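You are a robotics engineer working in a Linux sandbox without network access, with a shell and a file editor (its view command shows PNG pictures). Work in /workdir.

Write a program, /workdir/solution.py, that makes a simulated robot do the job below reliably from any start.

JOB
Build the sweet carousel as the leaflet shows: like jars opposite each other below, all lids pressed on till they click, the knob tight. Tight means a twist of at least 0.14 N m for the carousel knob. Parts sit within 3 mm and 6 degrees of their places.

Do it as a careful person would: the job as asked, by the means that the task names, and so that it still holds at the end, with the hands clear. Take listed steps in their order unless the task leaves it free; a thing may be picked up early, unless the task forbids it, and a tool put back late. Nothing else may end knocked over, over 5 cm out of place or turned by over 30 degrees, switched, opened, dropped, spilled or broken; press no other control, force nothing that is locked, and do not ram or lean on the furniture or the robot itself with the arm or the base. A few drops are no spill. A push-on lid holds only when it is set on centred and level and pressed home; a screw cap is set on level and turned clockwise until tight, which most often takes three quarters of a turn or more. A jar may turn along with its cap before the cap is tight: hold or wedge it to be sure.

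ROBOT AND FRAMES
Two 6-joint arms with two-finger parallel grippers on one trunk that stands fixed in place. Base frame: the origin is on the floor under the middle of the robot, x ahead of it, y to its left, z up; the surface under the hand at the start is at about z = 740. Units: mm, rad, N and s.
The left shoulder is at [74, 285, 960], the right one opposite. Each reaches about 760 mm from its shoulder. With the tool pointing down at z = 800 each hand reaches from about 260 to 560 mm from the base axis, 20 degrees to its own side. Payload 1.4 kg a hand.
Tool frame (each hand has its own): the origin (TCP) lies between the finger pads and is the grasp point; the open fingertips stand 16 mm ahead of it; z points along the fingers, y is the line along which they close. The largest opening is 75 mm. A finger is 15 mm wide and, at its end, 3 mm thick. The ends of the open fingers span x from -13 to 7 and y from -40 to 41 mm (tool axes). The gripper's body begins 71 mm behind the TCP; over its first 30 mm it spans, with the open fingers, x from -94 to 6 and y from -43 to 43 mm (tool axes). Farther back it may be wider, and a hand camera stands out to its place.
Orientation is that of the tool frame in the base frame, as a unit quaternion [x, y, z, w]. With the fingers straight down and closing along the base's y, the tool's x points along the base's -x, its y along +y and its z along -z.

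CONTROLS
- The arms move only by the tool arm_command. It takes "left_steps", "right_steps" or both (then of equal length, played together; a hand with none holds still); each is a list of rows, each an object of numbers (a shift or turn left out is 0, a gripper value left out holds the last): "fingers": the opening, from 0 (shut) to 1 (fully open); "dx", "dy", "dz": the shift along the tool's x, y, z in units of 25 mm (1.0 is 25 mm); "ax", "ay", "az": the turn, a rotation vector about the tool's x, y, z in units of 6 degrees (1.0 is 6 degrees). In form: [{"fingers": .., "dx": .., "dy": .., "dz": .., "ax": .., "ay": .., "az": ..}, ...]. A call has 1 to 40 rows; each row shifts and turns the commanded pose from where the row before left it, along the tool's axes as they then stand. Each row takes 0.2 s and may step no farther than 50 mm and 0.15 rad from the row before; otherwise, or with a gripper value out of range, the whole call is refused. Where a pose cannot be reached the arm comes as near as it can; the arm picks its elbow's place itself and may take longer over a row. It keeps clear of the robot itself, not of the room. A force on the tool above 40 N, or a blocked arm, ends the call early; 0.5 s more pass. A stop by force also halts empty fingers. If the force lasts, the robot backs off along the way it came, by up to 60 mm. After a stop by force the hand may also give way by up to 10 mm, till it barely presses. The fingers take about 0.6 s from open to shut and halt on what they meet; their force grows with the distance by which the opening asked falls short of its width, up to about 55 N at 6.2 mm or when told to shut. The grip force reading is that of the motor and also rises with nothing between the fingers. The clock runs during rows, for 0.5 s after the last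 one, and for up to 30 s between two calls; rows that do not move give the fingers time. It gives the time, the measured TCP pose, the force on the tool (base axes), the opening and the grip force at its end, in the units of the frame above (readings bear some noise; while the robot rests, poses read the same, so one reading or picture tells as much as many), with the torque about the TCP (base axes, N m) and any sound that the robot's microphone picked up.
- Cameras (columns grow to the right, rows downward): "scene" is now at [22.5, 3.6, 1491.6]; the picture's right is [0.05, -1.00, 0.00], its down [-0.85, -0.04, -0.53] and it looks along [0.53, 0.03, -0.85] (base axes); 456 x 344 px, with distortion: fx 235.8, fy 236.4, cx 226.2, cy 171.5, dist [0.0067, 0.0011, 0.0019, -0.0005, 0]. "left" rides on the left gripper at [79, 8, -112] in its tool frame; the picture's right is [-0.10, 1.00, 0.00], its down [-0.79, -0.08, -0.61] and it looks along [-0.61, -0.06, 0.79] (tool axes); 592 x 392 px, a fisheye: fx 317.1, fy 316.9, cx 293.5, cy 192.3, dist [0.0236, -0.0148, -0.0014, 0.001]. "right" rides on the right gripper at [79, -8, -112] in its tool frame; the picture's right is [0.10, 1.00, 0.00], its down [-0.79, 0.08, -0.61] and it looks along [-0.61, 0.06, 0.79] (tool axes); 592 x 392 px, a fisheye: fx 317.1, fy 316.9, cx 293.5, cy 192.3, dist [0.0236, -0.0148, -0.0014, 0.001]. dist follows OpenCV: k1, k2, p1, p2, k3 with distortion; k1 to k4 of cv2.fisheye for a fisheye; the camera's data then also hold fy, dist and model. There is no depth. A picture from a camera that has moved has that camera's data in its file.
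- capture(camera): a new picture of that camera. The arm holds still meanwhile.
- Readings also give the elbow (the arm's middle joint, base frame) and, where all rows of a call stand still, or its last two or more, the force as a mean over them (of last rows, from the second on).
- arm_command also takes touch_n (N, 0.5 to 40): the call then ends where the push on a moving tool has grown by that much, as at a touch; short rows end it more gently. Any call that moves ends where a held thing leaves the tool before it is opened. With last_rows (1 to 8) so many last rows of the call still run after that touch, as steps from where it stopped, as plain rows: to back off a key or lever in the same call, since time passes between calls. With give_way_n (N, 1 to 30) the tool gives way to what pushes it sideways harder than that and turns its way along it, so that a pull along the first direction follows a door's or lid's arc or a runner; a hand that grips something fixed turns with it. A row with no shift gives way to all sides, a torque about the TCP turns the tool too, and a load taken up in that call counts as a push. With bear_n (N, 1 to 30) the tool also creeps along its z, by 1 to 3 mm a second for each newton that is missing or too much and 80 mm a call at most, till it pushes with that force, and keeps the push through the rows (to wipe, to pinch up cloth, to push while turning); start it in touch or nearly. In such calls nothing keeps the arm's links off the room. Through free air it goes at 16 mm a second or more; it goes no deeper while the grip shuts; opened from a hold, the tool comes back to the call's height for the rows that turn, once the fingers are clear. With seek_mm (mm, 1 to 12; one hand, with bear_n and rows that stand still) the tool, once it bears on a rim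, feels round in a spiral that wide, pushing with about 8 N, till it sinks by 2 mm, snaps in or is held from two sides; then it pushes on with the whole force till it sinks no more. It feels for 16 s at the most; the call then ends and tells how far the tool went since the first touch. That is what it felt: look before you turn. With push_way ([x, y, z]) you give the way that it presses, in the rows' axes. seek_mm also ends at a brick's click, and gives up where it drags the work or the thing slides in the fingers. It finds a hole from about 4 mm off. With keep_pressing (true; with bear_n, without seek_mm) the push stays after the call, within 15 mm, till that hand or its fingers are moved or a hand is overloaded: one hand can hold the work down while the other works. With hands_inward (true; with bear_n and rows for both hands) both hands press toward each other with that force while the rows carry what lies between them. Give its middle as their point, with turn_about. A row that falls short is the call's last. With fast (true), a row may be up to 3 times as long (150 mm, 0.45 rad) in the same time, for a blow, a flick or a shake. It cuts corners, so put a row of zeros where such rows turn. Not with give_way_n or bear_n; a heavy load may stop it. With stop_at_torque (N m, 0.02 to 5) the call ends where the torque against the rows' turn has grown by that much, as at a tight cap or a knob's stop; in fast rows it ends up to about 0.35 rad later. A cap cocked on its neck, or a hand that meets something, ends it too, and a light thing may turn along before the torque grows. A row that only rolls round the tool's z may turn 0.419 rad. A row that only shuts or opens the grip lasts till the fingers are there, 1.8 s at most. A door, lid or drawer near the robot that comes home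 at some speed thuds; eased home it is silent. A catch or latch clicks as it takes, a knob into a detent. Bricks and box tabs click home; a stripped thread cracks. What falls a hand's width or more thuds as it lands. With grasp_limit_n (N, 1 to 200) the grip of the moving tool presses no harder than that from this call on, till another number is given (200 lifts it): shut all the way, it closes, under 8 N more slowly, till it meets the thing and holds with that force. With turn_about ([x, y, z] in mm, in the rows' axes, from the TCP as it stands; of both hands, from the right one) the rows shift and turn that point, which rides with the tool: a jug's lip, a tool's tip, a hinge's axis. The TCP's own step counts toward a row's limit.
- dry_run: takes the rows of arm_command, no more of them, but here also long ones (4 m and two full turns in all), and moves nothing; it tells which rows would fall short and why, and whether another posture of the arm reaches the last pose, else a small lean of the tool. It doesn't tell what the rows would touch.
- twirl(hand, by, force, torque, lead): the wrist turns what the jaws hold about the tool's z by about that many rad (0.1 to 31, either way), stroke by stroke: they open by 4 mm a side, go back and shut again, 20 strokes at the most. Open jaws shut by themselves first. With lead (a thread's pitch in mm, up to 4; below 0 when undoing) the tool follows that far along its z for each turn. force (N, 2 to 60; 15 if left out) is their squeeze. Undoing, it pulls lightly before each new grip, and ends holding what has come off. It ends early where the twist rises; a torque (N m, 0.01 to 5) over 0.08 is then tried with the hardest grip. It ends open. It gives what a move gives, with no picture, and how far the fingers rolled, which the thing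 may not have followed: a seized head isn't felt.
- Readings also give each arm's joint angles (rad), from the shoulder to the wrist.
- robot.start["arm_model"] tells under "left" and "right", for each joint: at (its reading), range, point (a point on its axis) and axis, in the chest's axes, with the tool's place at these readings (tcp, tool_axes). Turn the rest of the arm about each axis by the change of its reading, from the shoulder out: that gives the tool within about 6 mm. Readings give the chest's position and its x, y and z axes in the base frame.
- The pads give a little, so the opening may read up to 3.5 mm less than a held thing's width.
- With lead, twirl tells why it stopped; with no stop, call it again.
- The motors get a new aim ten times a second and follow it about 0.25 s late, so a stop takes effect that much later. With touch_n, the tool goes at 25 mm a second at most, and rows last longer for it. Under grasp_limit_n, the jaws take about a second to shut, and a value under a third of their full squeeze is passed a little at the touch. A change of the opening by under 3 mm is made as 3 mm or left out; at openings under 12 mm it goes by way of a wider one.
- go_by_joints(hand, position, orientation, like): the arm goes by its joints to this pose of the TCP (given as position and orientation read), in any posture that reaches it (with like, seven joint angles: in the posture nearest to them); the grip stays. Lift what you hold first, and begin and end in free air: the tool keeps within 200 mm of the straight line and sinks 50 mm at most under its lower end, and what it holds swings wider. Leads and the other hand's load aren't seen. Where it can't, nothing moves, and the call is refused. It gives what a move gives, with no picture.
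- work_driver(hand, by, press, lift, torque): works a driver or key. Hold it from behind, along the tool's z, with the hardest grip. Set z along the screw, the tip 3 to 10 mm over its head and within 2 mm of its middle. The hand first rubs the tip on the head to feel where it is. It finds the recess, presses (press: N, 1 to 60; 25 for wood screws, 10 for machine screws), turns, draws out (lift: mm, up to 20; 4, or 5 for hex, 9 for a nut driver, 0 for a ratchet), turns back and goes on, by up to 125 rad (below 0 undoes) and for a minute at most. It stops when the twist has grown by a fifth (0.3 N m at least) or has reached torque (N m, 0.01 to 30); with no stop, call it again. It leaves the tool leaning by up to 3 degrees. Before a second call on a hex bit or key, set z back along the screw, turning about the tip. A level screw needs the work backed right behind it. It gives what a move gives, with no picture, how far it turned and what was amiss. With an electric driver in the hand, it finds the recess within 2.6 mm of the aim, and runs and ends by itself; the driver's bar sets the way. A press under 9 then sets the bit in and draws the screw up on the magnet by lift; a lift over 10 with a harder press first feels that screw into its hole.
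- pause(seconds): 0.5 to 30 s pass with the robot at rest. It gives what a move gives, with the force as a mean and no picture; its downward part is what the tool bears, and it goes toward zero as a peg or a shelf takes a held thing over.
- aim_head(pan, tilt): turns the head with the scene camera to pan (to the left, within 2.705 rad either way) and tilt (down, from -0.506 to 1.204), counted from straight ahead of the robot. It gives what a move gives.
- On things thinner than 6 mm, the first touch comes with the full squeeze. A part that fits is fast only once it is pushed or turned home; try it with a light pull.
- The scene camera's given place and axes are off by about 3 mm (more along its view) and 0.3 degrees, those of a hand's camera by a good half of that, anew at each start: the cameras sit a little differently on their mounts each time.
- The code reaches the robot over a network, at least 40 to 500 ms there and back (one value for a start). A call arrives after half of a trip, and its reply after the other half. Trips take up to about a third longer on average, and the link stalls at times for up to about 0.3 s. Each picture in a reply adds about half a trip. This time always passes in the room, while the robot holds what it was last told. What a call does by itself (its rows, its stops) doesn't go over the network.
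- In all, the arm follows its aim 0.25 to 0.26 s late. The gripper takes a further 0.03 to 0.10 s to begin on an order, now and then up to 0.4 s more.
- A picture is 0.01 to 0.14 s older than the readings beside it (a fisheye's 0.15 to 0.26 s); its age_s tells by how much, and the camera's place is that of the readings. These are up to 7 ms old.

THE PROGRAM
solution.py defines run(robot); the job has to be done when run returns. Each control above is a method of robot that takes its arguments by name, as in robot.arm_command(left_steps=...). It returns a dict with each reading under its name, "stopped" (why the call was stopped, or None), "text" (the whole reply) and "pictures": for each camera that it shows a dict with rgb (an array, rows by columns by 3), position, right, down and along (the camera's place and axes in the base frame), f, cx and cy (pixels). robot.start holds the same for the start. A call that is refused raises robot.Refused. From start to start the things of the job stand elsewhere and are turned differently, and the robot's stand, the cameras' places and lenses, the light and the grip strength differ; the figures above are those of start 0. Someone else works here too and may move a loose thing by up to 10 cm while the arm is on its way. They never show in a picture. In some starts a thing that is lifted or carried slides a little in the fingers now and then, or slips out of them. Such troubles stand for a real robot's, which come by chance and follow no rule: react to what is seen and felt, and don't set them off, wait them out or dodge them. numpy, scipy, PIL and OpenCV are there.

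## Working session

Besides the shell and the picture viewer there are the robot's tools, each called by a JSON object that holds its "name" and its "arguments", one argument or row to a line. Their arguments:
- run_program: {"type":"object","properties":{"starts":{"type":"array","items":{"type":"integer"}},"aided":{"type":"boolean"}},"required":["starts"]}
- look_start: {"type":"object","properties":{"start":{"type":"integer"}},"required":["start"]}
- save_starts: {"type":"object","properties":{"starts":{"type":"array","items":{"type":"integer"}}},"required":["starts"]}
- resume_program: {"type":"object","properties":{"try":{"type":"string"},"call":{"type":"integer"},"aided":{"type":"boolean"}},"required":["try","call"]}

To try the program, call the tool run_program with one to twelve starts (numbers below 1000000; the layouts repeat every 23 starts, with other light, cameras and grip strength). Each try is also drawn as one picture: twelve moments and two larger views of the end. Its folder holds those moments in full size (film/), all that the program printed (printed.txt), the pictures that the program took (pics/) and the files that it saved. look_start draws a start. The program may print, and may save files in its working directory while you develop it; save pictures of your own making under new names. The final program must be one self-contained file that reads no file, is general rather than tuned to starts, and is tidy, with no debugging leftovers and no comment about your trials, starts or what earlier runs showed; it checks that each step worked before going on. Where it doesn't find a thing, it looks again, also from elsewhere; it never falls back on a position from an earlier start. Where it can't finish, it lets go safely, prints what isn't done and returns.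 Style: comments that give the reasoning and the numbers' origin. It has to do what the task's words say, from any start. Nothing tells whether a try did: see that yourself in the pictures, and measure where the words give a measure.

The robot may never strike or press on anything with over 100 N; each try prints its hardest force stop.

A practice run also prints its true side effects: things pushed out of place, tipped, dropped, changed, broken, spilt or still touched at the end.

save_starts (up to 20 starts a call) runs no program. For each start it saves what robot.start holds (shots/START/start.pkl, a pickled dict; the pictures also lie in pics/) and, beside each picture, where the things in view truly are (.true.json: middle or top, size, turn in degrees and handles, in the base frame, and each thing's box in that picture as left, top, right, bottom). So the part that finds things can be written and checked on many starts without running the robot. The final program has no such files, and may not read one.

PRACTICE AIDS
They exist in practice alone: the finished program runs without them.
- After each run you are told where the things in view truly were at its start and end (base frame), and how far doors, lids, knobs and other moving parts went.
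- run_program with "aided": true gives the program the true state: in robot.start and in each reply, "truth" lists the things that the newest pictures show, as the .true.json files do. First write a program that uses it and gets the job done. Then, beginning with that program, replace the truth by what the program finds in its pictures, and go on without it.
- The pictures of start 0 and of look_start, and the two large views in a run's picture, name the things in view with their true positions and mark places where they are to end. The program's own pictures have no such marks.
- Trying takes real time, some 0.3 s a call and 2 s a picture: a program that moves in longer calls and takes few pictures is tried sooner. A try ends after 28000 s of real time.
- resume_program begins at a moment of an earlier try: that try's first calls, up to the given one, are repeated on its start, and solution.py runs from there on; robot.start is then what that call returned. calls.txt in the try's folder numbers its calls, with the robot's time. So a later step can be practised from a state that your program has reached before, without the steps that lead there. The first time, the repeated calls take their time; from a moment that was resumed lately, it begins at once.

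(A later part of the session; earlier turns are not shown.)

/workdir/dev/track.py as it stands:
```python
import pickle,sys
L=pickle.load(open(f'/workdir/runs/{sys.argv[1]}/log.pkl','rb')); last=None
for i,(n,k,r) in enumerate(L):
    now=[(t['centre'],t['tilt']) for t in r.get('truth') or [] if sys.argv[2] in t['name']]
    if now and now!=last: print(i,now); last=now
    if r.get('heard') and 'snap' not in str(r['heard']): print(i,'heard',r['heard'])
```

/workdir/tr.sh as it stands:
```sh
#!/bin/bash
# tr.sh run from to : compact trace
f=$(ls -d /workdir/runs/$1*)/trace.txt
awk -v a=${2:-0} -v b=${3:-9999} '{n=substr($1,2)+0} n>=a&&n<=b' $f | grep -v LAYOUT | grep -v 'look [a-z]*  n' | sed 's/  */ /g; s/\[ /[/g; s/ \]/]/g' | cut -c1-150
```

{"name": "run_program", "arguments": {
  "starts": [71,72,73,74,75,76,77,78,79,80,81,82],
  "aided": true
}}

```text
start 71: the program ran to its end; ended at 1412 s after 588 calls; force stops 0; side effects: none; picture: runs/050_start71/film.png
truly, at the start (base frame, mm): carousel foot middle [398.0, 98.0, 850.0], turned -91.0 degrees; nylon washer middle [515.0, 207.0, 744.0], turned 112.0 degrees; large carousel tier middle [390.0, 435.0, 755.0], turned -87.0 degrees; lemon drop jar middle [507.0, -40.0, 774.0], turned -126.0 degrees; grape drop jar middle [448.0, -137.0, 774.0], turned -86.0 degrees; lemon drop jar middle [333.0, -33.0, 774.0], turned 157.0 degrees; grape drop jar middle [469.0, -364.0, 774.0], turned -11.0 degrees; small carousel tier middle [275.0, 268.0, 770.0], turned -90.0 degrees; mint drop jar middle [300.0, -362.0, 768.0], turned 17.0 degrees; mint drop jar middle [353.0, -131.0, 768.0], turned -177.0 degrees; mint drop jar middle [424.0, -250.0, 768.0], turned 121.0 degrees; spindle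 sleeve middle [426.0, 240.0, 777.0], turned -176.0 degrees; large jar lid middle [271.0, 92.0, 747.0], turned -35.0 degrees; large jar lid middle [251.0, -234.0, 747.0], turned -151.0 degrees; large jar lid middle [506.0, -275.0, 747.0], turned 57.0 degrees; large jar lid middle [332.0, -236.0, 747.0], turned -129.0 degrees
truly, at the end (base frame, mm): carousel foot middle [398.0, 98.0, 850.0], turned -91.0 degrees; large carousel tier middle [399.0, 98.0, 798.0], turned -170.0 degrees; lemon drop jar middle [347.0, 136.0, 820.0], turned -80.0 degrees; grape drop jar middle [361.0, 47.0, 820.0], turned -20.0 degrees; lemon drop jar middle [450.0, 61.0, 820.0], turned -70.0 degrees; grape drop jar middle [436.0, 150.0, 820.0], turned -86.0 degrees; small carousel tier middle [399.0, 99.0, 918.0], turned 40.0 degrees; mint drop jar middle [377.0, 146.0, 919.0], turned 65.0 degrees; mint drop jar middle [370.0, 55.0, 919.0], turned -46.0 degrees; mint drop jar middle [451.0, 96.0, 919.0], turned -12.0 degrees; spindle sleeve middle [398.0, 98.0, 850.0], turned 169.0 degrees; large jar lid middle [361.0, 47.0, 853.0], turned 142.0 degrees; large jar lid middle [436.0, 149.0, 854.0], turned -30.0 degrees; large jar lid middle [347.0, 136.0, 853.0], turned -156.0 degrees; small jar lid middle [451.0, 96.0, 947.0], turned -17.0 degrees; small jar lid middle [370.0, 55.0, 946.0], turned 152.0 degrees
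588 1412s end

start 72: the program ran to its end; ended at 364 s after 143 calls; force stops 0; side effects: none; picture: runs/050_start72/film.png
truly, at the start (base frame, mm): carousel foot middle [510.0, 93.0, 850.0], turned -88.0 degrees; nylon washer middle [306.0, 11.0, 744.0], turned -45.0 degrees; large carousel tier middle [418.0, 506.0, 755.0], turned 83.0 degrees; lemon drop jar middle [503.0, -133.0, 774.0], turned 49.0 degrees; grape drop jar middle [595.0, -141.0, 774.0], turned -25.0 degrees; lemon drop jar middle [598.0, -240.0, 774.0], turned -69.0 degrees; grape drop jar middle [486.0, -358.0, 774.0], turned -95.0 degrees; small carousel tier middle [400.0, 280.0, 770.0], turned -84.0 degrees; mint drop jar middle [539.0, -48.0, 768.0], turned -94.0 degrees; mint drop jar middle [410.0, -219.0, 768.0], turned -158.0 degrees; mint drop jar middle [501.0, -255.0, 768.0], turned -138.0 degrees; spindle sleeve middle [676.0, 73.0, 777.0], turned -28.0 degrees; large jar lid middle [377.0, 126.0, 747.0], turned 54.0 degrees; large jar lid middle [404.0, -136.0, 747.0], turned 153.0 degrees; large jar lid middle [360.0, -302.0, 747.0], turned -67.0 degrees; large jar lid middle [309.0, -140.0, 747.0], turned 62.0 degrees
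truly, at the end (base frame, mm): carousel foot middle [510.0, 93.0, 850.0], turned -88.0 degrees; large carousel tier middle [510.0, 92.0, 799.0], turned -85.0 degrees; lemon drop jar middle [503.0, -133.0, 774.0], turned 49.0 degrees; grape drop jar middle [552.0, 144.0, 818.0], turned -117.0 degrees; lemon drop jar middle [462.0, 137.0, 819.0], turned -87.0 degrees; grape drop jar middle [486.0, -358.0, 774.0], turned -95.0 degrees; small carousel tier middle [400.0, 280.0, 770.0], turned -84.0 degrees; mint drop jar middle [539.0, -48.0, 768.0], turned -94.0 degrees; mint drop jar middle [410.0, -219.0, 768.0], turned -158.0 degrees; mint drop jar middle [501.0, -255.0, 768.0], turned -138.0 degrees; spindle sleeve middle [664.0, 59.0, 750.0], turned -14.0 degrees; large jar lid middle [377.0, 126.0, 747.0], turned 54.0 degrees; large jar lid middle [404.0, -136.0, 747.0], turned 153.0 degrees; large jar lid middle [360.0, -302.0, 747.0], turned -67.0 degrees; large jar lid middle [309.0, -140.0, 747.0], turned 62.0 degrees; small jar lid middle [333.0, -63.0, 747.0], turned -159.0 degrees
120 287s Trying again, as the fingers closed to 0 mm on the sleeve.
131 317s Trying again, as no arm can pick the fallen sleeve up.
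131 317s Trying again, as no arm can pick the fallen sleeve up.
131 317s Trying again, as no arm can pick the fallen sleeve up.
142 358s Trying again, as no arm can pick the fallen sleeve up.
142 358s Trying again, as no arm can pick the fallen sleeve up.
142 358s GIVING UP no arm can pick the fallen sleeve up
143 364s end

start 73: the program ran to its end; ended at 1536 s after 566 calls; force stops 0; side effects: none; picture: runs/050_start73/film.png
truly, at the start (base frame, mm): carousel foot middle [493.0, 33.0, 850.0], turned -83.0 degrees; nylon washer middle [296.0, 106.0, 744.0], turned -81.0 degrees; large carousel tier middle [383.0, 448.0, 755.0], turned 173.0 degrees; lemon drop jar middle [466.0, -118.0, 774.0], turned -90.0 degrees; grape drop jar middle [626.0, 32.0, 774.0], turned 99.0 degrees; lemon drop jar middle [375.0, -158.0, 774.0], turned 129.0 degrees; grape drop jar middle [538.0, -306.0, 774.0], turned -62.0 degrees; small carousel tier middle [336.0, 226.0, 770.0], turned -91.0 degrees; mint drop jar middle [543.0, -141.0, 768.0], turned -23.0 degrees; mint drop jar middle [460.0, -209.0, 768.0], turned -101.0 degrees; mint drop jar middle [418.0, -433.0, 768.0], turned -130.0 degrees; spindle sleeve middle [486.0, 182.0, 777.0], turned -131.0 degrees; large jar lid middle [239.0, -146.0, 747.0], turned 161.0 degrees; large jar lid middle [276.0, -234.0, 747.0], turned -167.0 degrees; large jar lid middle [500.0, -407.0, 747.0], turned -166.0 degrees; large jar lid middle [277.0, -308.0, 747.0], turned 44.0 degrees
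truly, at the end (base frame, mm): carousel foot middle [493.0, 33.0, 850.0], turned -84.0 degrees; large carousel tier middle [494.0, 33.0, 798.0], turned 164.0 degrees; lemon drop jar middle [550.0, 65.0, 821.0], turned 77.0 degrees; grape drop jar middle [462.0, 89.0, 820.0], turned 118.0 degrees; lemon drop jar middle [438.0, 2.0, 820.0], turned -157.0 degrees; grape drop jar middle [524.0, -21.0, 820.0], turned 1.0 degrees; small carousel tier middle [493.0, 34.0, 918.0], turned 23.0 degrees; mint drop jar middle [543.0, 14.0, 919.0], turned 172.0 degrees; mint drop jar middle [453.0, 1.0, 919.0], turned 23.0 degrees; mint drop jar middle [486.0, 85.0, 919.0], turned -129.0 degrees; spindle sleeve middle [493.0, 34.0, 850.0], turned -145.0 degrees; large jar lid middle [461.0, 89.0, 853.0], turned -84.0 degrees; large jar lid middle [550.0, 65.0, 854.0], turned 38.0 degrees; large jar lid middle [438.0, 2.0, 853.0], turned 147.0 degrees; small jar lid middle [543.0, 14.0, 947.0], turned 105.0 degrees; small jar lid middle [486.0, 85.0, 947.0], turned -114.0 degrees
566 1535s end

start 74: the program ran to its end; ended at 1513 s after 631 calls; force stops 0; side effects: none; picture: runs/050_start74/film.png
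truly, at the start (base frame, mm): carousel foot middle [577.0, 131.0, 850.0], turned -85.0 degrees; nylon washer middle [541.0, 268.0, 744.0], turned -108.0 degrees; large carousel tier middle [500.0, 548.0, 755.0], turned -11.0 degrees; lemon drop jar middle [760.0, 120.0, 774.0], turned 173.0 degrees; grape drop jar middle [651.0, -133.0, 774.0], turned -84.0 degrees; lemon drop jar middle [508.0, -308.0, 774.0], turned -53.0 degrees; grape drop jar middle [648.0, -284.0, 774.0], turned -95.0 degrees; small carousel tier middle [415.0, 325.0, 770.0], turned -88.0 degrees; mint drop jar middle [567.0, -2.0, 768.0], turned -101.0 degrees; mint drop jar middle [407.0, -258.0, 768.0], turned -152.0 degrees; mint drop jar middle [526.0, -198.0, 768.0], turned -174.0 degrees; spindle sleeve middle [610.0, -70.0, 777.0], turned -144.0 degrees; large jar lid middle [429.0, -133.0, 747.0], turned 130.0 degrees; large jar lid middle [331.0, -61.0, 747.0], turned -70.0 degrees; large jar lid middle [328.0, 25.0, 747.0], turned -174.0 degrees; large jar lid middle [404.0, 35.0, 747.0], turned -12.0 degrees
truly, at the end (base frame, mm): large carousel tier middle [578.0, 131.0, 798.0], turned -166.0 degrees; lemon drop jar middle [524.0, 163.0, 820.0], turned 12.0 degrees; grape drop jar middle [546.0, 77.0, 820.0], turned -63.0 degrees; small carousel tier middle [578.0, 131.0, 918.0], turned 138.0 degrees; mint drop jar middle [534.0, 102.0, 919.0], turned -134.0 degrees; mint drop jar middle [625.0, 108.0, 919.0], turned 101.0 degrees; mint drop jar middle [576.0, 183.0, 919.0], turned 171.0 degrees; large jar lid middle [546.0, 76.0, 853.0], turned 172.0 degrees; large jar lid middle [524.0, 163.0, 853.0], turned -45.0 degrees; small jar lid middle [625.0, 108.0, 947.0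], turned -155.0 degrees; small jar lid middle [534.0, 102.0, 946.0], turned -83.0 degrees; small jar lid middle [575.0, 183.0, 947.0], turned 169.0 degrees; carousel knob middle [577.0, 131.0, 965.0], turned -65.0 degrees
631 1513s end

start 75: the program ran to its end; ended at 1499 s after 632 calls; force stops 0; side effects: none; picture: runs/050_start75/film.png
truly, at the start (base frame, mm): carousel foot middle [609.0, 93.0, 850.0], turned -88.0 degrees; nylon washer middle [633.0, 321.0, 744.0], turned -161.0 degrees; large carousel tier middle [513.0, 498.0, 755.0], turned 109.0 degrees; lemon drop jar middle [604.0, -44.0, 774.0], turned -155.0 degrees; grape drop jar middle [641.0, -141.0, 774.0], turned -102.0 degrees; lemon drop jar middle [655.0, -241.0, 774.0], turned -78.0 degrees; grape drop jar middle [662.0, -351.0, 774.0], turned -50.0 degrees; small carousel tier middle [416.0, 274.0, 770.0], turned -91.0 degrees; mint drop jar middle [555.0, -296.0, 768.0], turned -21.0 degrees; mint drop jar middle [530.0, -137.0, 768.0], turned -85.0 degrees; mint drop jar middle [546.0, -204.0, 768.0], turned -89.0 degrees; spindle sleeve middle [456.0, 27.0, 777.0], turned -36.0 degrees; large jar lid middle [426.0, 99.0, 747.0], turned -74.0 degrees; large jar lid middle [499.0, -60.0, 747.0], turned 110.0 degrees; large jar lid middle [408.0, -304.0, 747.0], turned 142.0 degrees; large jar lid middle [552.0, -407.0, 747.0], turned 128.0 degrees
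truly, at the end (base frame, mm): carousel foot middle [609.0, 93.0, 850.0], turned -88.0 degrees; large carousel tier middle [610.0, 93.0, 798.0], turned -59.0 degrees; lemon drop jar middle [594.0, 30.0, 821.0], turned -114.0 degrees; lemon drop jar middle [625.0, 154.0, 820.0], turned -164.0 degrees; grape drop jar middle [549.0, 109.0, 820.0], turned -73.0 degrees; small carousel tier middle [609.0, 92.0, 918.0], turned -165.0 degrees; mint drop jar middle [610.0, 40.0, 920.0], turned 79.0 degrees; mint drop jar middle [563.0, 117.0, 919.0], turned -78.0 degrees; mint drop jar middle [654.0, 118.0, 919.0], turned -166.0 degrees; large jar lid middle [594.0, 30.0, 854.0], turned 3.0 degrees; large jar lid middle [549.0, 109.0, 853.0], turned -141.0 degrees; large jar lid middle [625.0, 155.0, 853.0], turned 48.0 degrees; small jar lid middle [563.0, 118.0, 946.0], turned 22.0 degrees; small jar lid middle [610.0, 40.0, 947.0], turned 60.0 degrees; small jar lid middle [654.0, 118.0, 946.0], turned 174.0 degrees; carousel knob middle [609.0, 93.0, 965.0], turned -139.0 degrees
567 1352s Trying again, as the mint jar doesn't sit in its place.
632 1499s end

start 76: the program ran to its end; ended at 1451 s after 614 calls; force stops 0; side effects: none; picture: runs/050_start76/film.png
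truly, at the start (base frame, mm): carousel foot middle [502.0, 162.0, 850.0], turned -85.0 degrees; nylon washer middle [292.0, 140.0, 744.0], turned 88.0 degrees; large carousel tier middle [418.0, 495.0, 755.0], turned -73.0 degrees; lemon drop jar middle [443.0, 22.0, 774.0], turned -167.0 degrees; grape drop jar middle [458.0, -82.0, 774.0], turned -166.0 degrees; lemon drop jar middle [567.0, -154.0, 774.0], turned -99.0 degrees; grape drop jar middle [533.0, -253.0, 774.0], turned 93.0 degrees; small carousel tier middle [312.0, 290.0, 770.0], turned -87.0 degrees; mint drop jar middle [555.0, 300.0, 768.0], turned -49.0 degrees; mint drop jar middle [264.0, -71.0, 768.0], turned -167.0 degrees; mint drop jar middle [390.0, -197.0, 768.0], turned 68.0 degrees; spindle sleeve middle [373.0, 105.0, 777.0], turned -180.0 degrees; large jar lid middle [538.0, 9.0, 747.0], turned 89.0 degrees; large jar lid middle [531.0, -341.0, 747.0], turned -101.0 degrees; large jar lid middle [342.0, -66.0, 747.0], turned 21.0 degrees; large jar lid middle [249.0, -173.0, 747.0], turned -145.0 degrees
truly, at the end (base frame, mm): large carousel tier middle [502.0, 162.0, 798.0], turned -149.0 degrees; lemon drop jar middle [441.0, 178.0, 820.0], turned -154.0 degrees; grape drop jar middle [518.0, 222.0, 820.0], turned -145.0 degrees; grape drop jar middle [487.0, 98.0, 820.0], turned 175.0 degrees; small carousel tier middle [503.0, 162.0, 918.0], turned -26.0 degrees; mint drop jar middle [452.0, 173.0, 919.0], turned 42.0 degrees; mint drop jar middle [537.0, 202.0, 919.0], turned 56.0 degrees; mint drop jar middle [521.0, 113.0, 919.0], turned -143.0 degrees; large jar lid middle [487.0, 98.0, 853.0], turned 159.0 degrees; large jar lid middle [441.0, 178.0, 853.0],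 turned -166.0 degrees; large jar lid middle [517.0, 222.0, 854.0], turned 62.0 degrees; small jar lid middle [537.0, 202.0, 947.0], turned 155.0 degrees; small jar lid middle [521.0, 113.0, 946.0], turned 131.0 degrees; small jar lid middle [452.0, 173.0, 946.0], turned -83.0 degrees; carousel knob middle [502.0, 162.0, 965.0], turned -16.0 degrees
123 310s Trying again, as the right arm was stopped: stopped in row 5 (right hand): the held thing left the tool; the commanded pose is now the measured one.
614 1451s end

start 77: the program ran to its end; ended at 1386 s after 602 calls; force stops 0; side effects: none; picture: runs/050_start77/film.png
truly, at the start (base frame, mm): carousel foot middle [496.0, 92.0, 850.0], turned -90.0 degrees; nylon washer middle [365.0, 24.0, 744.0], turned -129.0 degrees; large carousel tier middle [458.0, 442.0, 755.0], turned -82.0 degrees; lemon drop jar middle [539.0, -41.0, 774.0], turned -97.0 degrees; grape drop jar middle [564.0, -152.0, 774.0], turned -105.0 degrees; lemon drop jar middle [527.0, -241.0, 774.0], turned 127.0 degrees; grape drop jar middle [532.0, -368.0, 774.0], turned 166.0 degrees; small carousel tier middle [325.0, 268.0, 770.0], turned -90.0 degrees; mint drop jar middle [450.0, -56.0, 768.0], turned 123.0 degrees; mint drop jar middle [446.0, -187.0, 768.0], turned -17.0 degrees; mint drop jar middle [348.0, -80.0, 768.0], turned 172.0 degrees; spindle sleeve middle [464.0, 210.0, 777.0], turned 120.0 degrees; large jar lid middle [246.0, -127.0, 747.0], turned -180.0 degrees; large jar lid middle [251.0, 127.0, 747.0], turned -34.0 degrees; large jar lid middle [235.0, -35.0, 747.0], turned -80.0 degrees; large jar lid middle [442.0, -278.0, 747.0], turned -101.0 degrees
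truly, at the end (base frame, mm): carousel foot middle [496.0, 92.0, 850.0], turned -90.0 degrees; large carousel tier middle [496.0, 92.0, 798.0], turned 113.0 degrees; lemon drop jar middle [555.0, 68.0, 820.0], turned 14.0 degrees; grape drop jar middle [472.0, 33.0, 820.0], turned -32.0 degrees; lemon drop jar middle [438.0, 116.0, 820.0], turned 125.0 degrees; grape drop jar middle [520.0, 151.0, 821.0], turned -175.0 degrees; small carousel tier middle [496.0, 93.0, 918.0], turned 30.0 degrees; mint drop jar middle [483.0, 143.0, 919.0], turned 69.0 degrees; mint drop jar middle [548.0, 80.0, 919.0], turned -160.0 degrees; mint drop jar middle [460.0, 54.0, 919.0], turned -49.0 degrees; spindle sleeve middle [496.0, 92.0, 850.0], turned 142.0 degrees; large jar lid middle [520.0, 150.0, 854.0], turned 61.0 degrees; large jar lid middle [472.0, 33.0, 853.0], turned 108.0 degrees; large jar lid middle [438.0, 116.0, 853.0], turned 73.0 degrees; small jar lid middle [548.0, 80.0, 946.0], turned -50.0 degrees; small jar lid middle [483.0, 143.0, 947.0], turned -75.0 degrees
602 1386s end

start 78: the program ran to its end; ended at 1359 s after 608 calls; force stops 0; side effects: none; picture: runs/050_start78/film.png
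truly, at the start (base frame, mm): carousel foot middle [553.0, 153.0, 850.0], turned -89.0 degrees; nylon washer middle [547.0, 353.0, 744.0], turned -149.0 degrees; large carousel tier middle [414.0, 558.0, 755.0], turned -88.0 degrees; lemon drop jar middle [593.0, 0.0, 774.0], turned -111.0 degrees; grape drop jar middle [604.0, -90.0, 774.0], turned -83.0 degrees; lemon drop jar middle [523.0, -102.0, 774.0], turned 1.0 degrees; grape drop jar middle [489.0, -341.0, 774.0], turned -4.0 degrees; small carousel tier middle [420.0, 348.0, 770.0], turned -92.0 degrees; mint drop jar middle [423.0, 25.0, 768.0], turned 37.0 degrees; mint drop jar middle [357.0, 137.0, 768.0], turned 81.0 degrees; mint drop jar middle [538.0, -240.0, 768.0], turned 36.0 degrees; spindle sleeve middle [321.0, 27.0, 777.0], turned -162.0 degrees; large jar lid middle [373.0, -216.0, 747.0], turned 98.0 degrees; large jar lid middle [313.0, -307.0, 747.0], turned -35.0 degrees; large jar lid middle [366.0, -71.0, 747.0], turned 124.0 degrees; large jar lid middle [399.0, -283.0, 747.0], turned -91.0 degrees
truly, at the end (base frame, mm): large carousel tier middle [554.0, 153.0, 798.0], turned 121.0 degrees; lemon drop jar middle [538.0, 92.0, 820.0], turned -58.0 degrees; grape drop jar middle [492.0, 168.0, 820.0], turned -83.0 degrees; lemon drop jar middle [569.0, 214.0, 820.0], turned -36.0 degrees; small carousel tier middle [554.0, 153.0, 918.0], turned -25.0 degrees; mint drop jar middle [572.0, 104.0, 919.0], turned -152.0 degrees; mint drop jar middle [502.0, 164.0, 919.0], turned 171.0 degrees; mint drop jar middle [587.0, 194.0, 919.0], turned -47.0 degrees; large jar lid middle [492.0, 168.0, 853.0], turned -68.0 degrees; large jar lid middle [538.0, 92.0, 853.0], turned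 -114.0 degrees; large jar lid middle [569.0, 214.0, 854.0], turned -164.0 degrees; small jar lid middle [501.0, 164.0, 946.0], turned 108.0 degrees; small jar lid middle [572.0, 104.0, 946.0], turned -38.0 degrees; small jar lid middle [587.0, 194.0, 947.0], turned -119.0 degrees; carousel knob middle [553.0, 153.0, 965.0], turned -9.0 degrees
608 1358s end

start 79: the program ran to its end; ended at 1455 s after 604 calls; force stops 0; side effects: none; picture: runs/050_start79/film.png
truly, at the start (base frame, mm): carousel foot middle [470.0, 50.0, 850.0], turned -90.0 degrees; nylon washer middle [315.0, 95.0, 744.0], turned 76.0 degrees; large carousel tier middle [422.0, 396.0, 755.0], turned -73.0 degrees; lemon drop jar middle [555.0, -83.0, 774.0], turned -97.0 degrees; grape drop jar middle [424.0, -413.0, 774.0], turned -140.0 degrees; lemon drop jar middle [493.0, -260.0, 774.0], turned 6.0 degrees; grape drop jar middle [455.0, -76.0, 774.0], turned -101.0 degrees; small carousel tier middle [325.0, 218.0, 770.0], turned -90.0 degrees; mint drop jar middle [431.0, -168.0, 768.0], turned 91.0 degrees; mint drop jar middle [672.0, 60.0, 768.0], turned 70.0 degrees; mint drop jar middle [563.0, -388.0, 768.0], turned -35.0 degrees; spindle sleeve middle [301.0, -12.0, 777.0], turned -123.0 degrees; large jar lid middle [222.0, 29.0, 747.0], turned 54.0 degrees; large jar lid middle [252.0, -234.0, 747.0], turned -116.0 degrees; large jar lid middle [376.0, -324.0, 747.0], turned -178.0 degrees; large jar lid middle [282.0, -120.0, 747.0], turned -10.0 degrees
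truly, at the end (base frame, mm): carousel foot middle [470.0, 50.0, 850.0], turned -90.0 degrees; large carousel tier middle [471.0, 50.0, 798.0], turned -94.0 degrees; lemon drop jar middle [518.0, 92.0, 821.0], turned 56.0 degrees; grape drop jar middle [512.0, 0.0, 820.0], turned -35.0 degrees; lemon drop jar middle [422.0, 8.0, 820.0], turned 11.0 degrees; grape drop jar middle [430.0, 99.0, 820.0], turned -170.0 degrees; small carousel tier middle [471.0, 50.0, 918.0], turned 31.0 degrees; mint drop jar middle [457.0, 100.0, 919.0], turned 70.0 degrees; mint drop jar middle [435.0, 11.0, 919.0], turned 158.0 degrees; mint drop jar middle [523.0, 39.0, 919.0], turned -168.0 degrees; spindle sleeve middle [470.0, 50.0, 850.0], turned -146.0 degrees; large jar lid middle [421.0, 8.0, 853.0], turned -148.0 degrees; large jar lid middle [430.0, 99.0, 853.0], turned 157.0 degrees; large jar lid middle [518.0, 92.0, 855.0], turned 166.0 degrees; small jar lid middle [457.0, 100.0, 947.0], turned -19.0 degrees; small jar lid middle [522.0, 39.0, 947.0], turned -90.0 degrees
164 376s Trying again, as the right arm was stopped: stopped in row 8 (right hand): the held thing left the tool; the commanded pose is now the measured one.
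604 1455s end

start 80: the program ran to its end; ended at 1456 s after 609 calls; force stops 0; side effects: none; picture: runs/050_start80/film.png
truly, at the start (base frame, mm): carousel foot middle [403.0, 474.0, 850.0], turned -45.0 degrees; nylon washer middle [353.0, 241.0, 744.0], turned -66.0 degrees; large carousel tier middle [101.0, 752.0, 755.0], turned 21.0 degrees; lemon drop jar middle [598.0, 422.0, 774.0], turned -129.0 degrees; grape drop jar middle [498.0, 304.0, 774.0], turned -113.0 degrees; lemon drop jar middle [655.0, 314.0, 774.0], turned -39.0 degrees; grape drop jar middle [661.0, 114.0, 774.0], turned -109.0 degrees; small carousel tier middle [190.0, 510.0, 770.0], turned -41.0 degrees; mint drop jar middle [506.0, 561.0, 768.0], turned -130.0 degrees; mint drop jar middle [741.0, 266.0, 768.0], turned -125.0 degrees; mint drop jar middle [573.0, 345.0, 768.0], turned -54.0 degrees; spindle sleeve middle [521.0, 437.0, 777.0], turned 39.0 degrees; large jar lid middle [403.0, 206.0, 747.0], turned -131.0 degrees; large jar lid middle [293.0, 398.0, 747.0], turned -146.0 degrees; large jar lid middle [587.0, 230.0, 747.0], turned 21.0 degrees; large jar lid middle [449.0, 119.0, 747.0], turned -14.0 degrees
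truly, at the end (base frame, mm): large carousel tier middle [404.0, 474.0, 798.0], turned -25.0 degrees; grape drop jar middle [426.0, 415.0, 820.0], turned -78.0 degrees; lemon drop jar middle [343.0, 453.0, 820.0], turned 24.0 degrees; grape drop jar middle [383.0, 533.0, 821.0], turned -171.0 degrees; small carousel tier middle [404.0, 474.0, 918.0], turned 16.0 degrees; mint drop jar middle [358.0, 448.0, 919.0], turned -51.0 degrees; mint drop jar middle [402.0, 526.0, 920.0], turned 157.0 degrees; mint drop jar middle [450.0, 449.0, 919.0], turned 153.0 degrees; large jar lid middle [343.0, 452.0, 853.0], turned 178.0 degrees; large jar lid middle [425.0, 415.0, 853.0], turned -171.0 degrees; small jar lid middle [450.0, 449.0, 946.0], turned -19.0 degrees; small jar lid middle [358.0, 448.0, 946.0], turned 69.0 degrees; small jar lid middle [402.0, 526.0, 947.0], turned -114.0 degrees; carousel knob middle [403.0, 474.0, 965.0], turned -160.0 degrees
609 1456s end

start 81: the program ran to its end; ended at 1574 s after 605 calls; force stops 0; side effects: none; picture: runs/050_start81/film.png
truly, at the start (base frame, mm): carousel foot middle [547.0, 164.0, 850.0], turned -93.0 degrees; nylon washer middle [553.0, -79.0, 744.0], turned -2.0 degrees; large carousel tier middle [523.0, 490.0, 755.0], turned -82.0 degrees; lemon drop jar middle [615.0, 28.0, 774.0], turned -83.0 degrees; grape drop jar middle [526.0, 6.0, 774.0], turned -178.0 degrees; lemon drop jar middle [380.0, -214.0, 774.0], turned -170.0 degrees; grape drop jar middle [605.0, -159.0, 774.0], turned 70.0 degrees; small carousel tier middle [359.0, 303.0, 770.0], turned -93.0 degrees; mint drop jar middle [290.0, 12.0, 768.0], turned 94.0 degrees; mint drop jar middle [525.0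, -244.0, 768.0], turned -79.0 degrees; mint drop jar middle [508.0, -164.0, 768.0], turned -160.0 degrees; spindle sleeve middle [688.0, 172.0, 777.0], turned -43.0 degrees; large jar lid middle [436.0, 39.0, 747.0], turned 39.0 degrees; large jar lid middle [401.0, 165.0, 747.0], turned -108.0 degrees; large jar lid middle [400.0, -48.0, 747.0], turned -95.0 degrees; large jar lid middle [614.0, -257.0, 747.0], turned -163.0 degrees
truly, at the end (base frame, mm): large carousel tier middle [548.0, 164.0, 798.0], turned -143.0 degrees; lemon drop jar middle [557.0, 227.0, 820.0], turned -124.0 degrees; grape drop jar middle [486.0, 173.0, 820.0], turned -141.0 degrees; lemon drop jar middle [539.0, 102.0, 820.0], turned -94.0 degrees; small carousel tier middle [547.0, 164.0, 918.0], turned 55.0 degrees; mint drop jar middle [599.0, 173.0, 919.0], turned -71.0 degrees; mint drop jar middle [514.0, 205.0, 919.0], turned -146.0 degrees; mint drop jar middle [531.0, 114.0, 919.0], turned -68.0 degrees; large jar lid middle [539.0, 102.0, 854.0], turned 152.0 degrees; large jar lid middle [485.0, 173.0, 853.0], turned 40.0 degrees; large jar lid middle [557.0, 227.0, 853.0], turned 111.0 degrees; small jar lid middle [599.0, 173.0, 947.0], turned -37.0 degrees; small jar lid middle [514.0, 205.0, 946.0], turned 40.0 degrees; small jar lid middle [531.0, 114.0, 947.0], turned -69.0 degrees; carousel knob middle [547.0, 164.0, 965.0], turned -96.0 degrees
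605 1574s end

start 82: the program ran to its end; ended at 1670 s after 621 calls; force stops 0; side effects: none; picture: runs/050_start82/film.png
truly, at the start (base frame, mm): carousel foot middle [495.0, 209.0, 850.0], turned -90.0 degrees; nylon washer middle [387.0, 142.0, 744.0], turned -174.0 degrees; large carousel tier middle [466.0, 567.0, 755.0], turned -102.0 degrees; lemon drop jar middle [541.0, 85.0, 774.0], turned -95.0 degrees; grape drop jar middle [313.0, -109.0, 774.0], turned -2.0 degrees; lemon drop jar middle [611.0, -296.0, 774.0], turned 56.0 degrees; grape drop jar middle [443.0, -217.0, 774.0], turned -58.0 degrees; small carousel tier middle [325.0, 368.0, 770.0], turned -90.0 degrees; mint drop jar middle [466.0, 55.0, 768.0], turned -92.0 degrees; mint drop jar middle [396.0, 66.0, 768.0], turned 173.0 degrees; mint drop jar middle [527.0, -201.0, 768.0], turned -23.0 degrees; spindle sleeve middle [346.0, 207.0, 777.0], turned -12.0 degrees; large jar lid middle [573.0, -98.0, 747.0], turned -97.0 degrees; large jar lid middle [481.0, -34.0, 747.0], turned 44.0 degrees; large jar lid middle [397.0, -80.0, 747.0], turned -154.0 degrees; large jar lid middle [496.0, -121.0, 747.0], turned -16.0 degrees
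truly, at the end (base frame, mm): large carousel tier middle [496.0, 209.0, 798.0], turned 135.0 degrees; grape drop jar middle [495.0, 146.0, 820.0], turned 76.0 degrees; lemon drop jar middle [431.0, 210.0, 820.0], turned 119.0 degrees; grape drop jar middle [496.0, 272.0, 820.0], turned -39.0 degrees; small carousel tier middle [495.0, 208.0, 918.0], turned 173.0 degrees; mint drop jar middle [476.0, 160.0, 919.0], turned 172.0 degrees; mint drop jar middle [464.0, 250.0, 919.0], turned 90.0 degrees; mint drop jar middle [548.0, 214.0, 920.0], turned 179.0 degrees; large jar lid middle [496.0, 272.0, 853.0], turned -173.0 degrees; large jar lid middle [495.0, 146.0, 854.0], turned 3.0 degrees; large jar lid middle [431.0, 210.0, 853.0], turned -11.0 degrees; small jar lid middle [548.0, 214.0, 947.0], turned 134.0 degrees; small jar lid middle [464.0, 250.0, 946.0], turned -12.0 degrees; small jar lid middle [476.0, 160.0, 946.0], turned -63.0 degrees; carousel knob middle [495.0, 209.0, 965.0], turned -11.0 degrees
347 900s Trying again, as the left arm was stopped: stopped in row 6 (left hand): the held thing left the tool; the commanded pose is now the measured one.
621 1670s end
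```

```bash
cd /workdir && ./tr.sh 050_start72 100 143 | cut -c1-220 | head -150
```

```text
[101 244s] look right gj1:1.0/0 n 5
[101 244s] inspect [0.6 -2.4 13.1] sd 0.36 tilt 0.4 err[0.8 2.3 0.5] t0 err[0.2 2.2 -0.] t4
[108 255s] in [2. 0.3 0.2]
[108 255s] lower [0.3 0.2 0.] hd -31 q3 1.30
[111 258s] fitted gj1 [0.5 -0.2 -0.5] tilt 0.2 share 0.94 err[1. 3.2 -0.5] t4
[111 258s] hand_on ss0[677 88 740] left 60 left 38 ()
[111 258s] bring left ss0[677 88 740] 60 seat[426 474 740]
[114 277s] look left ff0:0.5/0 ss0:0.7/1*7 n 6
[116 279s] look left ss0:0.6/0 n 3
[117 282s] reach left miss [-0.1 -1.4 1.9] hd -31 down 60 q3 1.22 err[-6.9 14.8 0.5] t0
[120 287s] PRINT Trying again, as the fingers closed to 0 mm on the sleeve.
[120 287s] hand_on ss0[669 88 740] left 56 left 38 ()
[120 287s] bring left ss0[669 88 740] 56 seat[426 474 740]
[122 291s] look left ff0:0.0/0 ss0:0.0/5 n 4
[122 291s] lose ss0[669 88 740]
[122 291s] reach left miss [101. -0. -55.3] hd -31 down 56 q3 1.63 
[122 291s] turn_tier lt0[512 96 784] -105
[124 302s] look left ss0:0.8/0*95 n 8
[125 307s] reach left miss [-0.9 -1. 0.9] hd 45 down 53 q3 1.84 err[1.1 2.1 -0.2] t4
[127 314s] push 0 [-4.5 -4.1 -0.7] [-1.7 -0.6 0.1]
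[127 314s] spin lt0 262
[130 317s] spin lt0 1
[130 317s] look left ff0:0.5/1 n 14
[130 317s] fitted lj0 [1. 0.4 -0.1] tilt 0.2 share 1.00 err[0.7 1.8 -0.] t4
[131 317s] look scene ss0:0.7/1*7 n 18
[131 317s] stand_up ss0[638 2 751]
[131 317s] PRINT Trying again, as no arm can pick the fallen sleeve up.
[131 317s] stand_up ss0[638 2 751]
[131 317s] PRINT Trying again, as no arm can pick the fallen sleeve up.
[131 317s] stand_up ss0[638 2 751]
[131 317s] PRINT Trying again, as no arm can pick the fallen sleeve up.
[132 325s] lose st0[401 283 740]
[132 325s] lose bl0[397 58 740]
[132 325s] lose bl1[334 -61 740]
[132 325s] lose bl2[600 -335 740]
[132 325s] lose gj0[488 -356 740]
[132 325s] lose lj1[504 -131 740]
[132 325s] lose mj0[503 -253 740]
[132 325s] lose mj1[540 -45 740]
[132 325s] lose wl0[405 -134 740]
[132 325s] lose wl1[377 128 740]
[132 325s] lose wl2[311 -138 740]
[132 325s] lose wl3[361 -300 740]
[132 325s] lose mj2[412 -217 740]
[132 325s] lose kk0[414 -19 740]
[132 325s] lose ss0[638 2 751]
[133 325s] look scene mj2:0.7/0*35 kk0:1.0/0*25 ss0:1.0/0*102 n 19
[135 338s] look left kk0:0.6/2*10 n 9
[138 350s] lose mj2[438 -210 763]
[138 350s] look right mj2:0.9/0*35 kk0:0.9/0*30 n 11
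[142 358s] stand_up ss0[675 99 751]
[142 358s] PRINT Trying again, as no arm can pick the fallen sleeve up.
[142 358s] stand_up ss0[675 99 751]
[142 358s] PRINT Trying again, as no arm can pick the fallen sleeve up.
[142 358s] stand_up ss0[675 99 751]
[142 358s] PRINT GIVING UP no arm can pick the fallen sleeve up
[143 364s] PRINT end
```

```bash
cd /workdir && python dev/track.py 050_start72 sleeve | cut -c1-200 | head -60; wc -l src/*.py
```

```text
0 [([676.0, 73.0, 777.0], 0)]
118 [([664.0, 59.0, 751.0], 90)]
119 [([664.0, 59.0, 750.0], 90)]
   170 src/a_base.py
   303 src/b_parts.py
   268 src/c_vision.py
   298 src/d_arm.py
   345 src/e_world.py
   243 src/f_plan.py
   400 src/g_hands.py
   508 src/h_job.py
  2535 total
```

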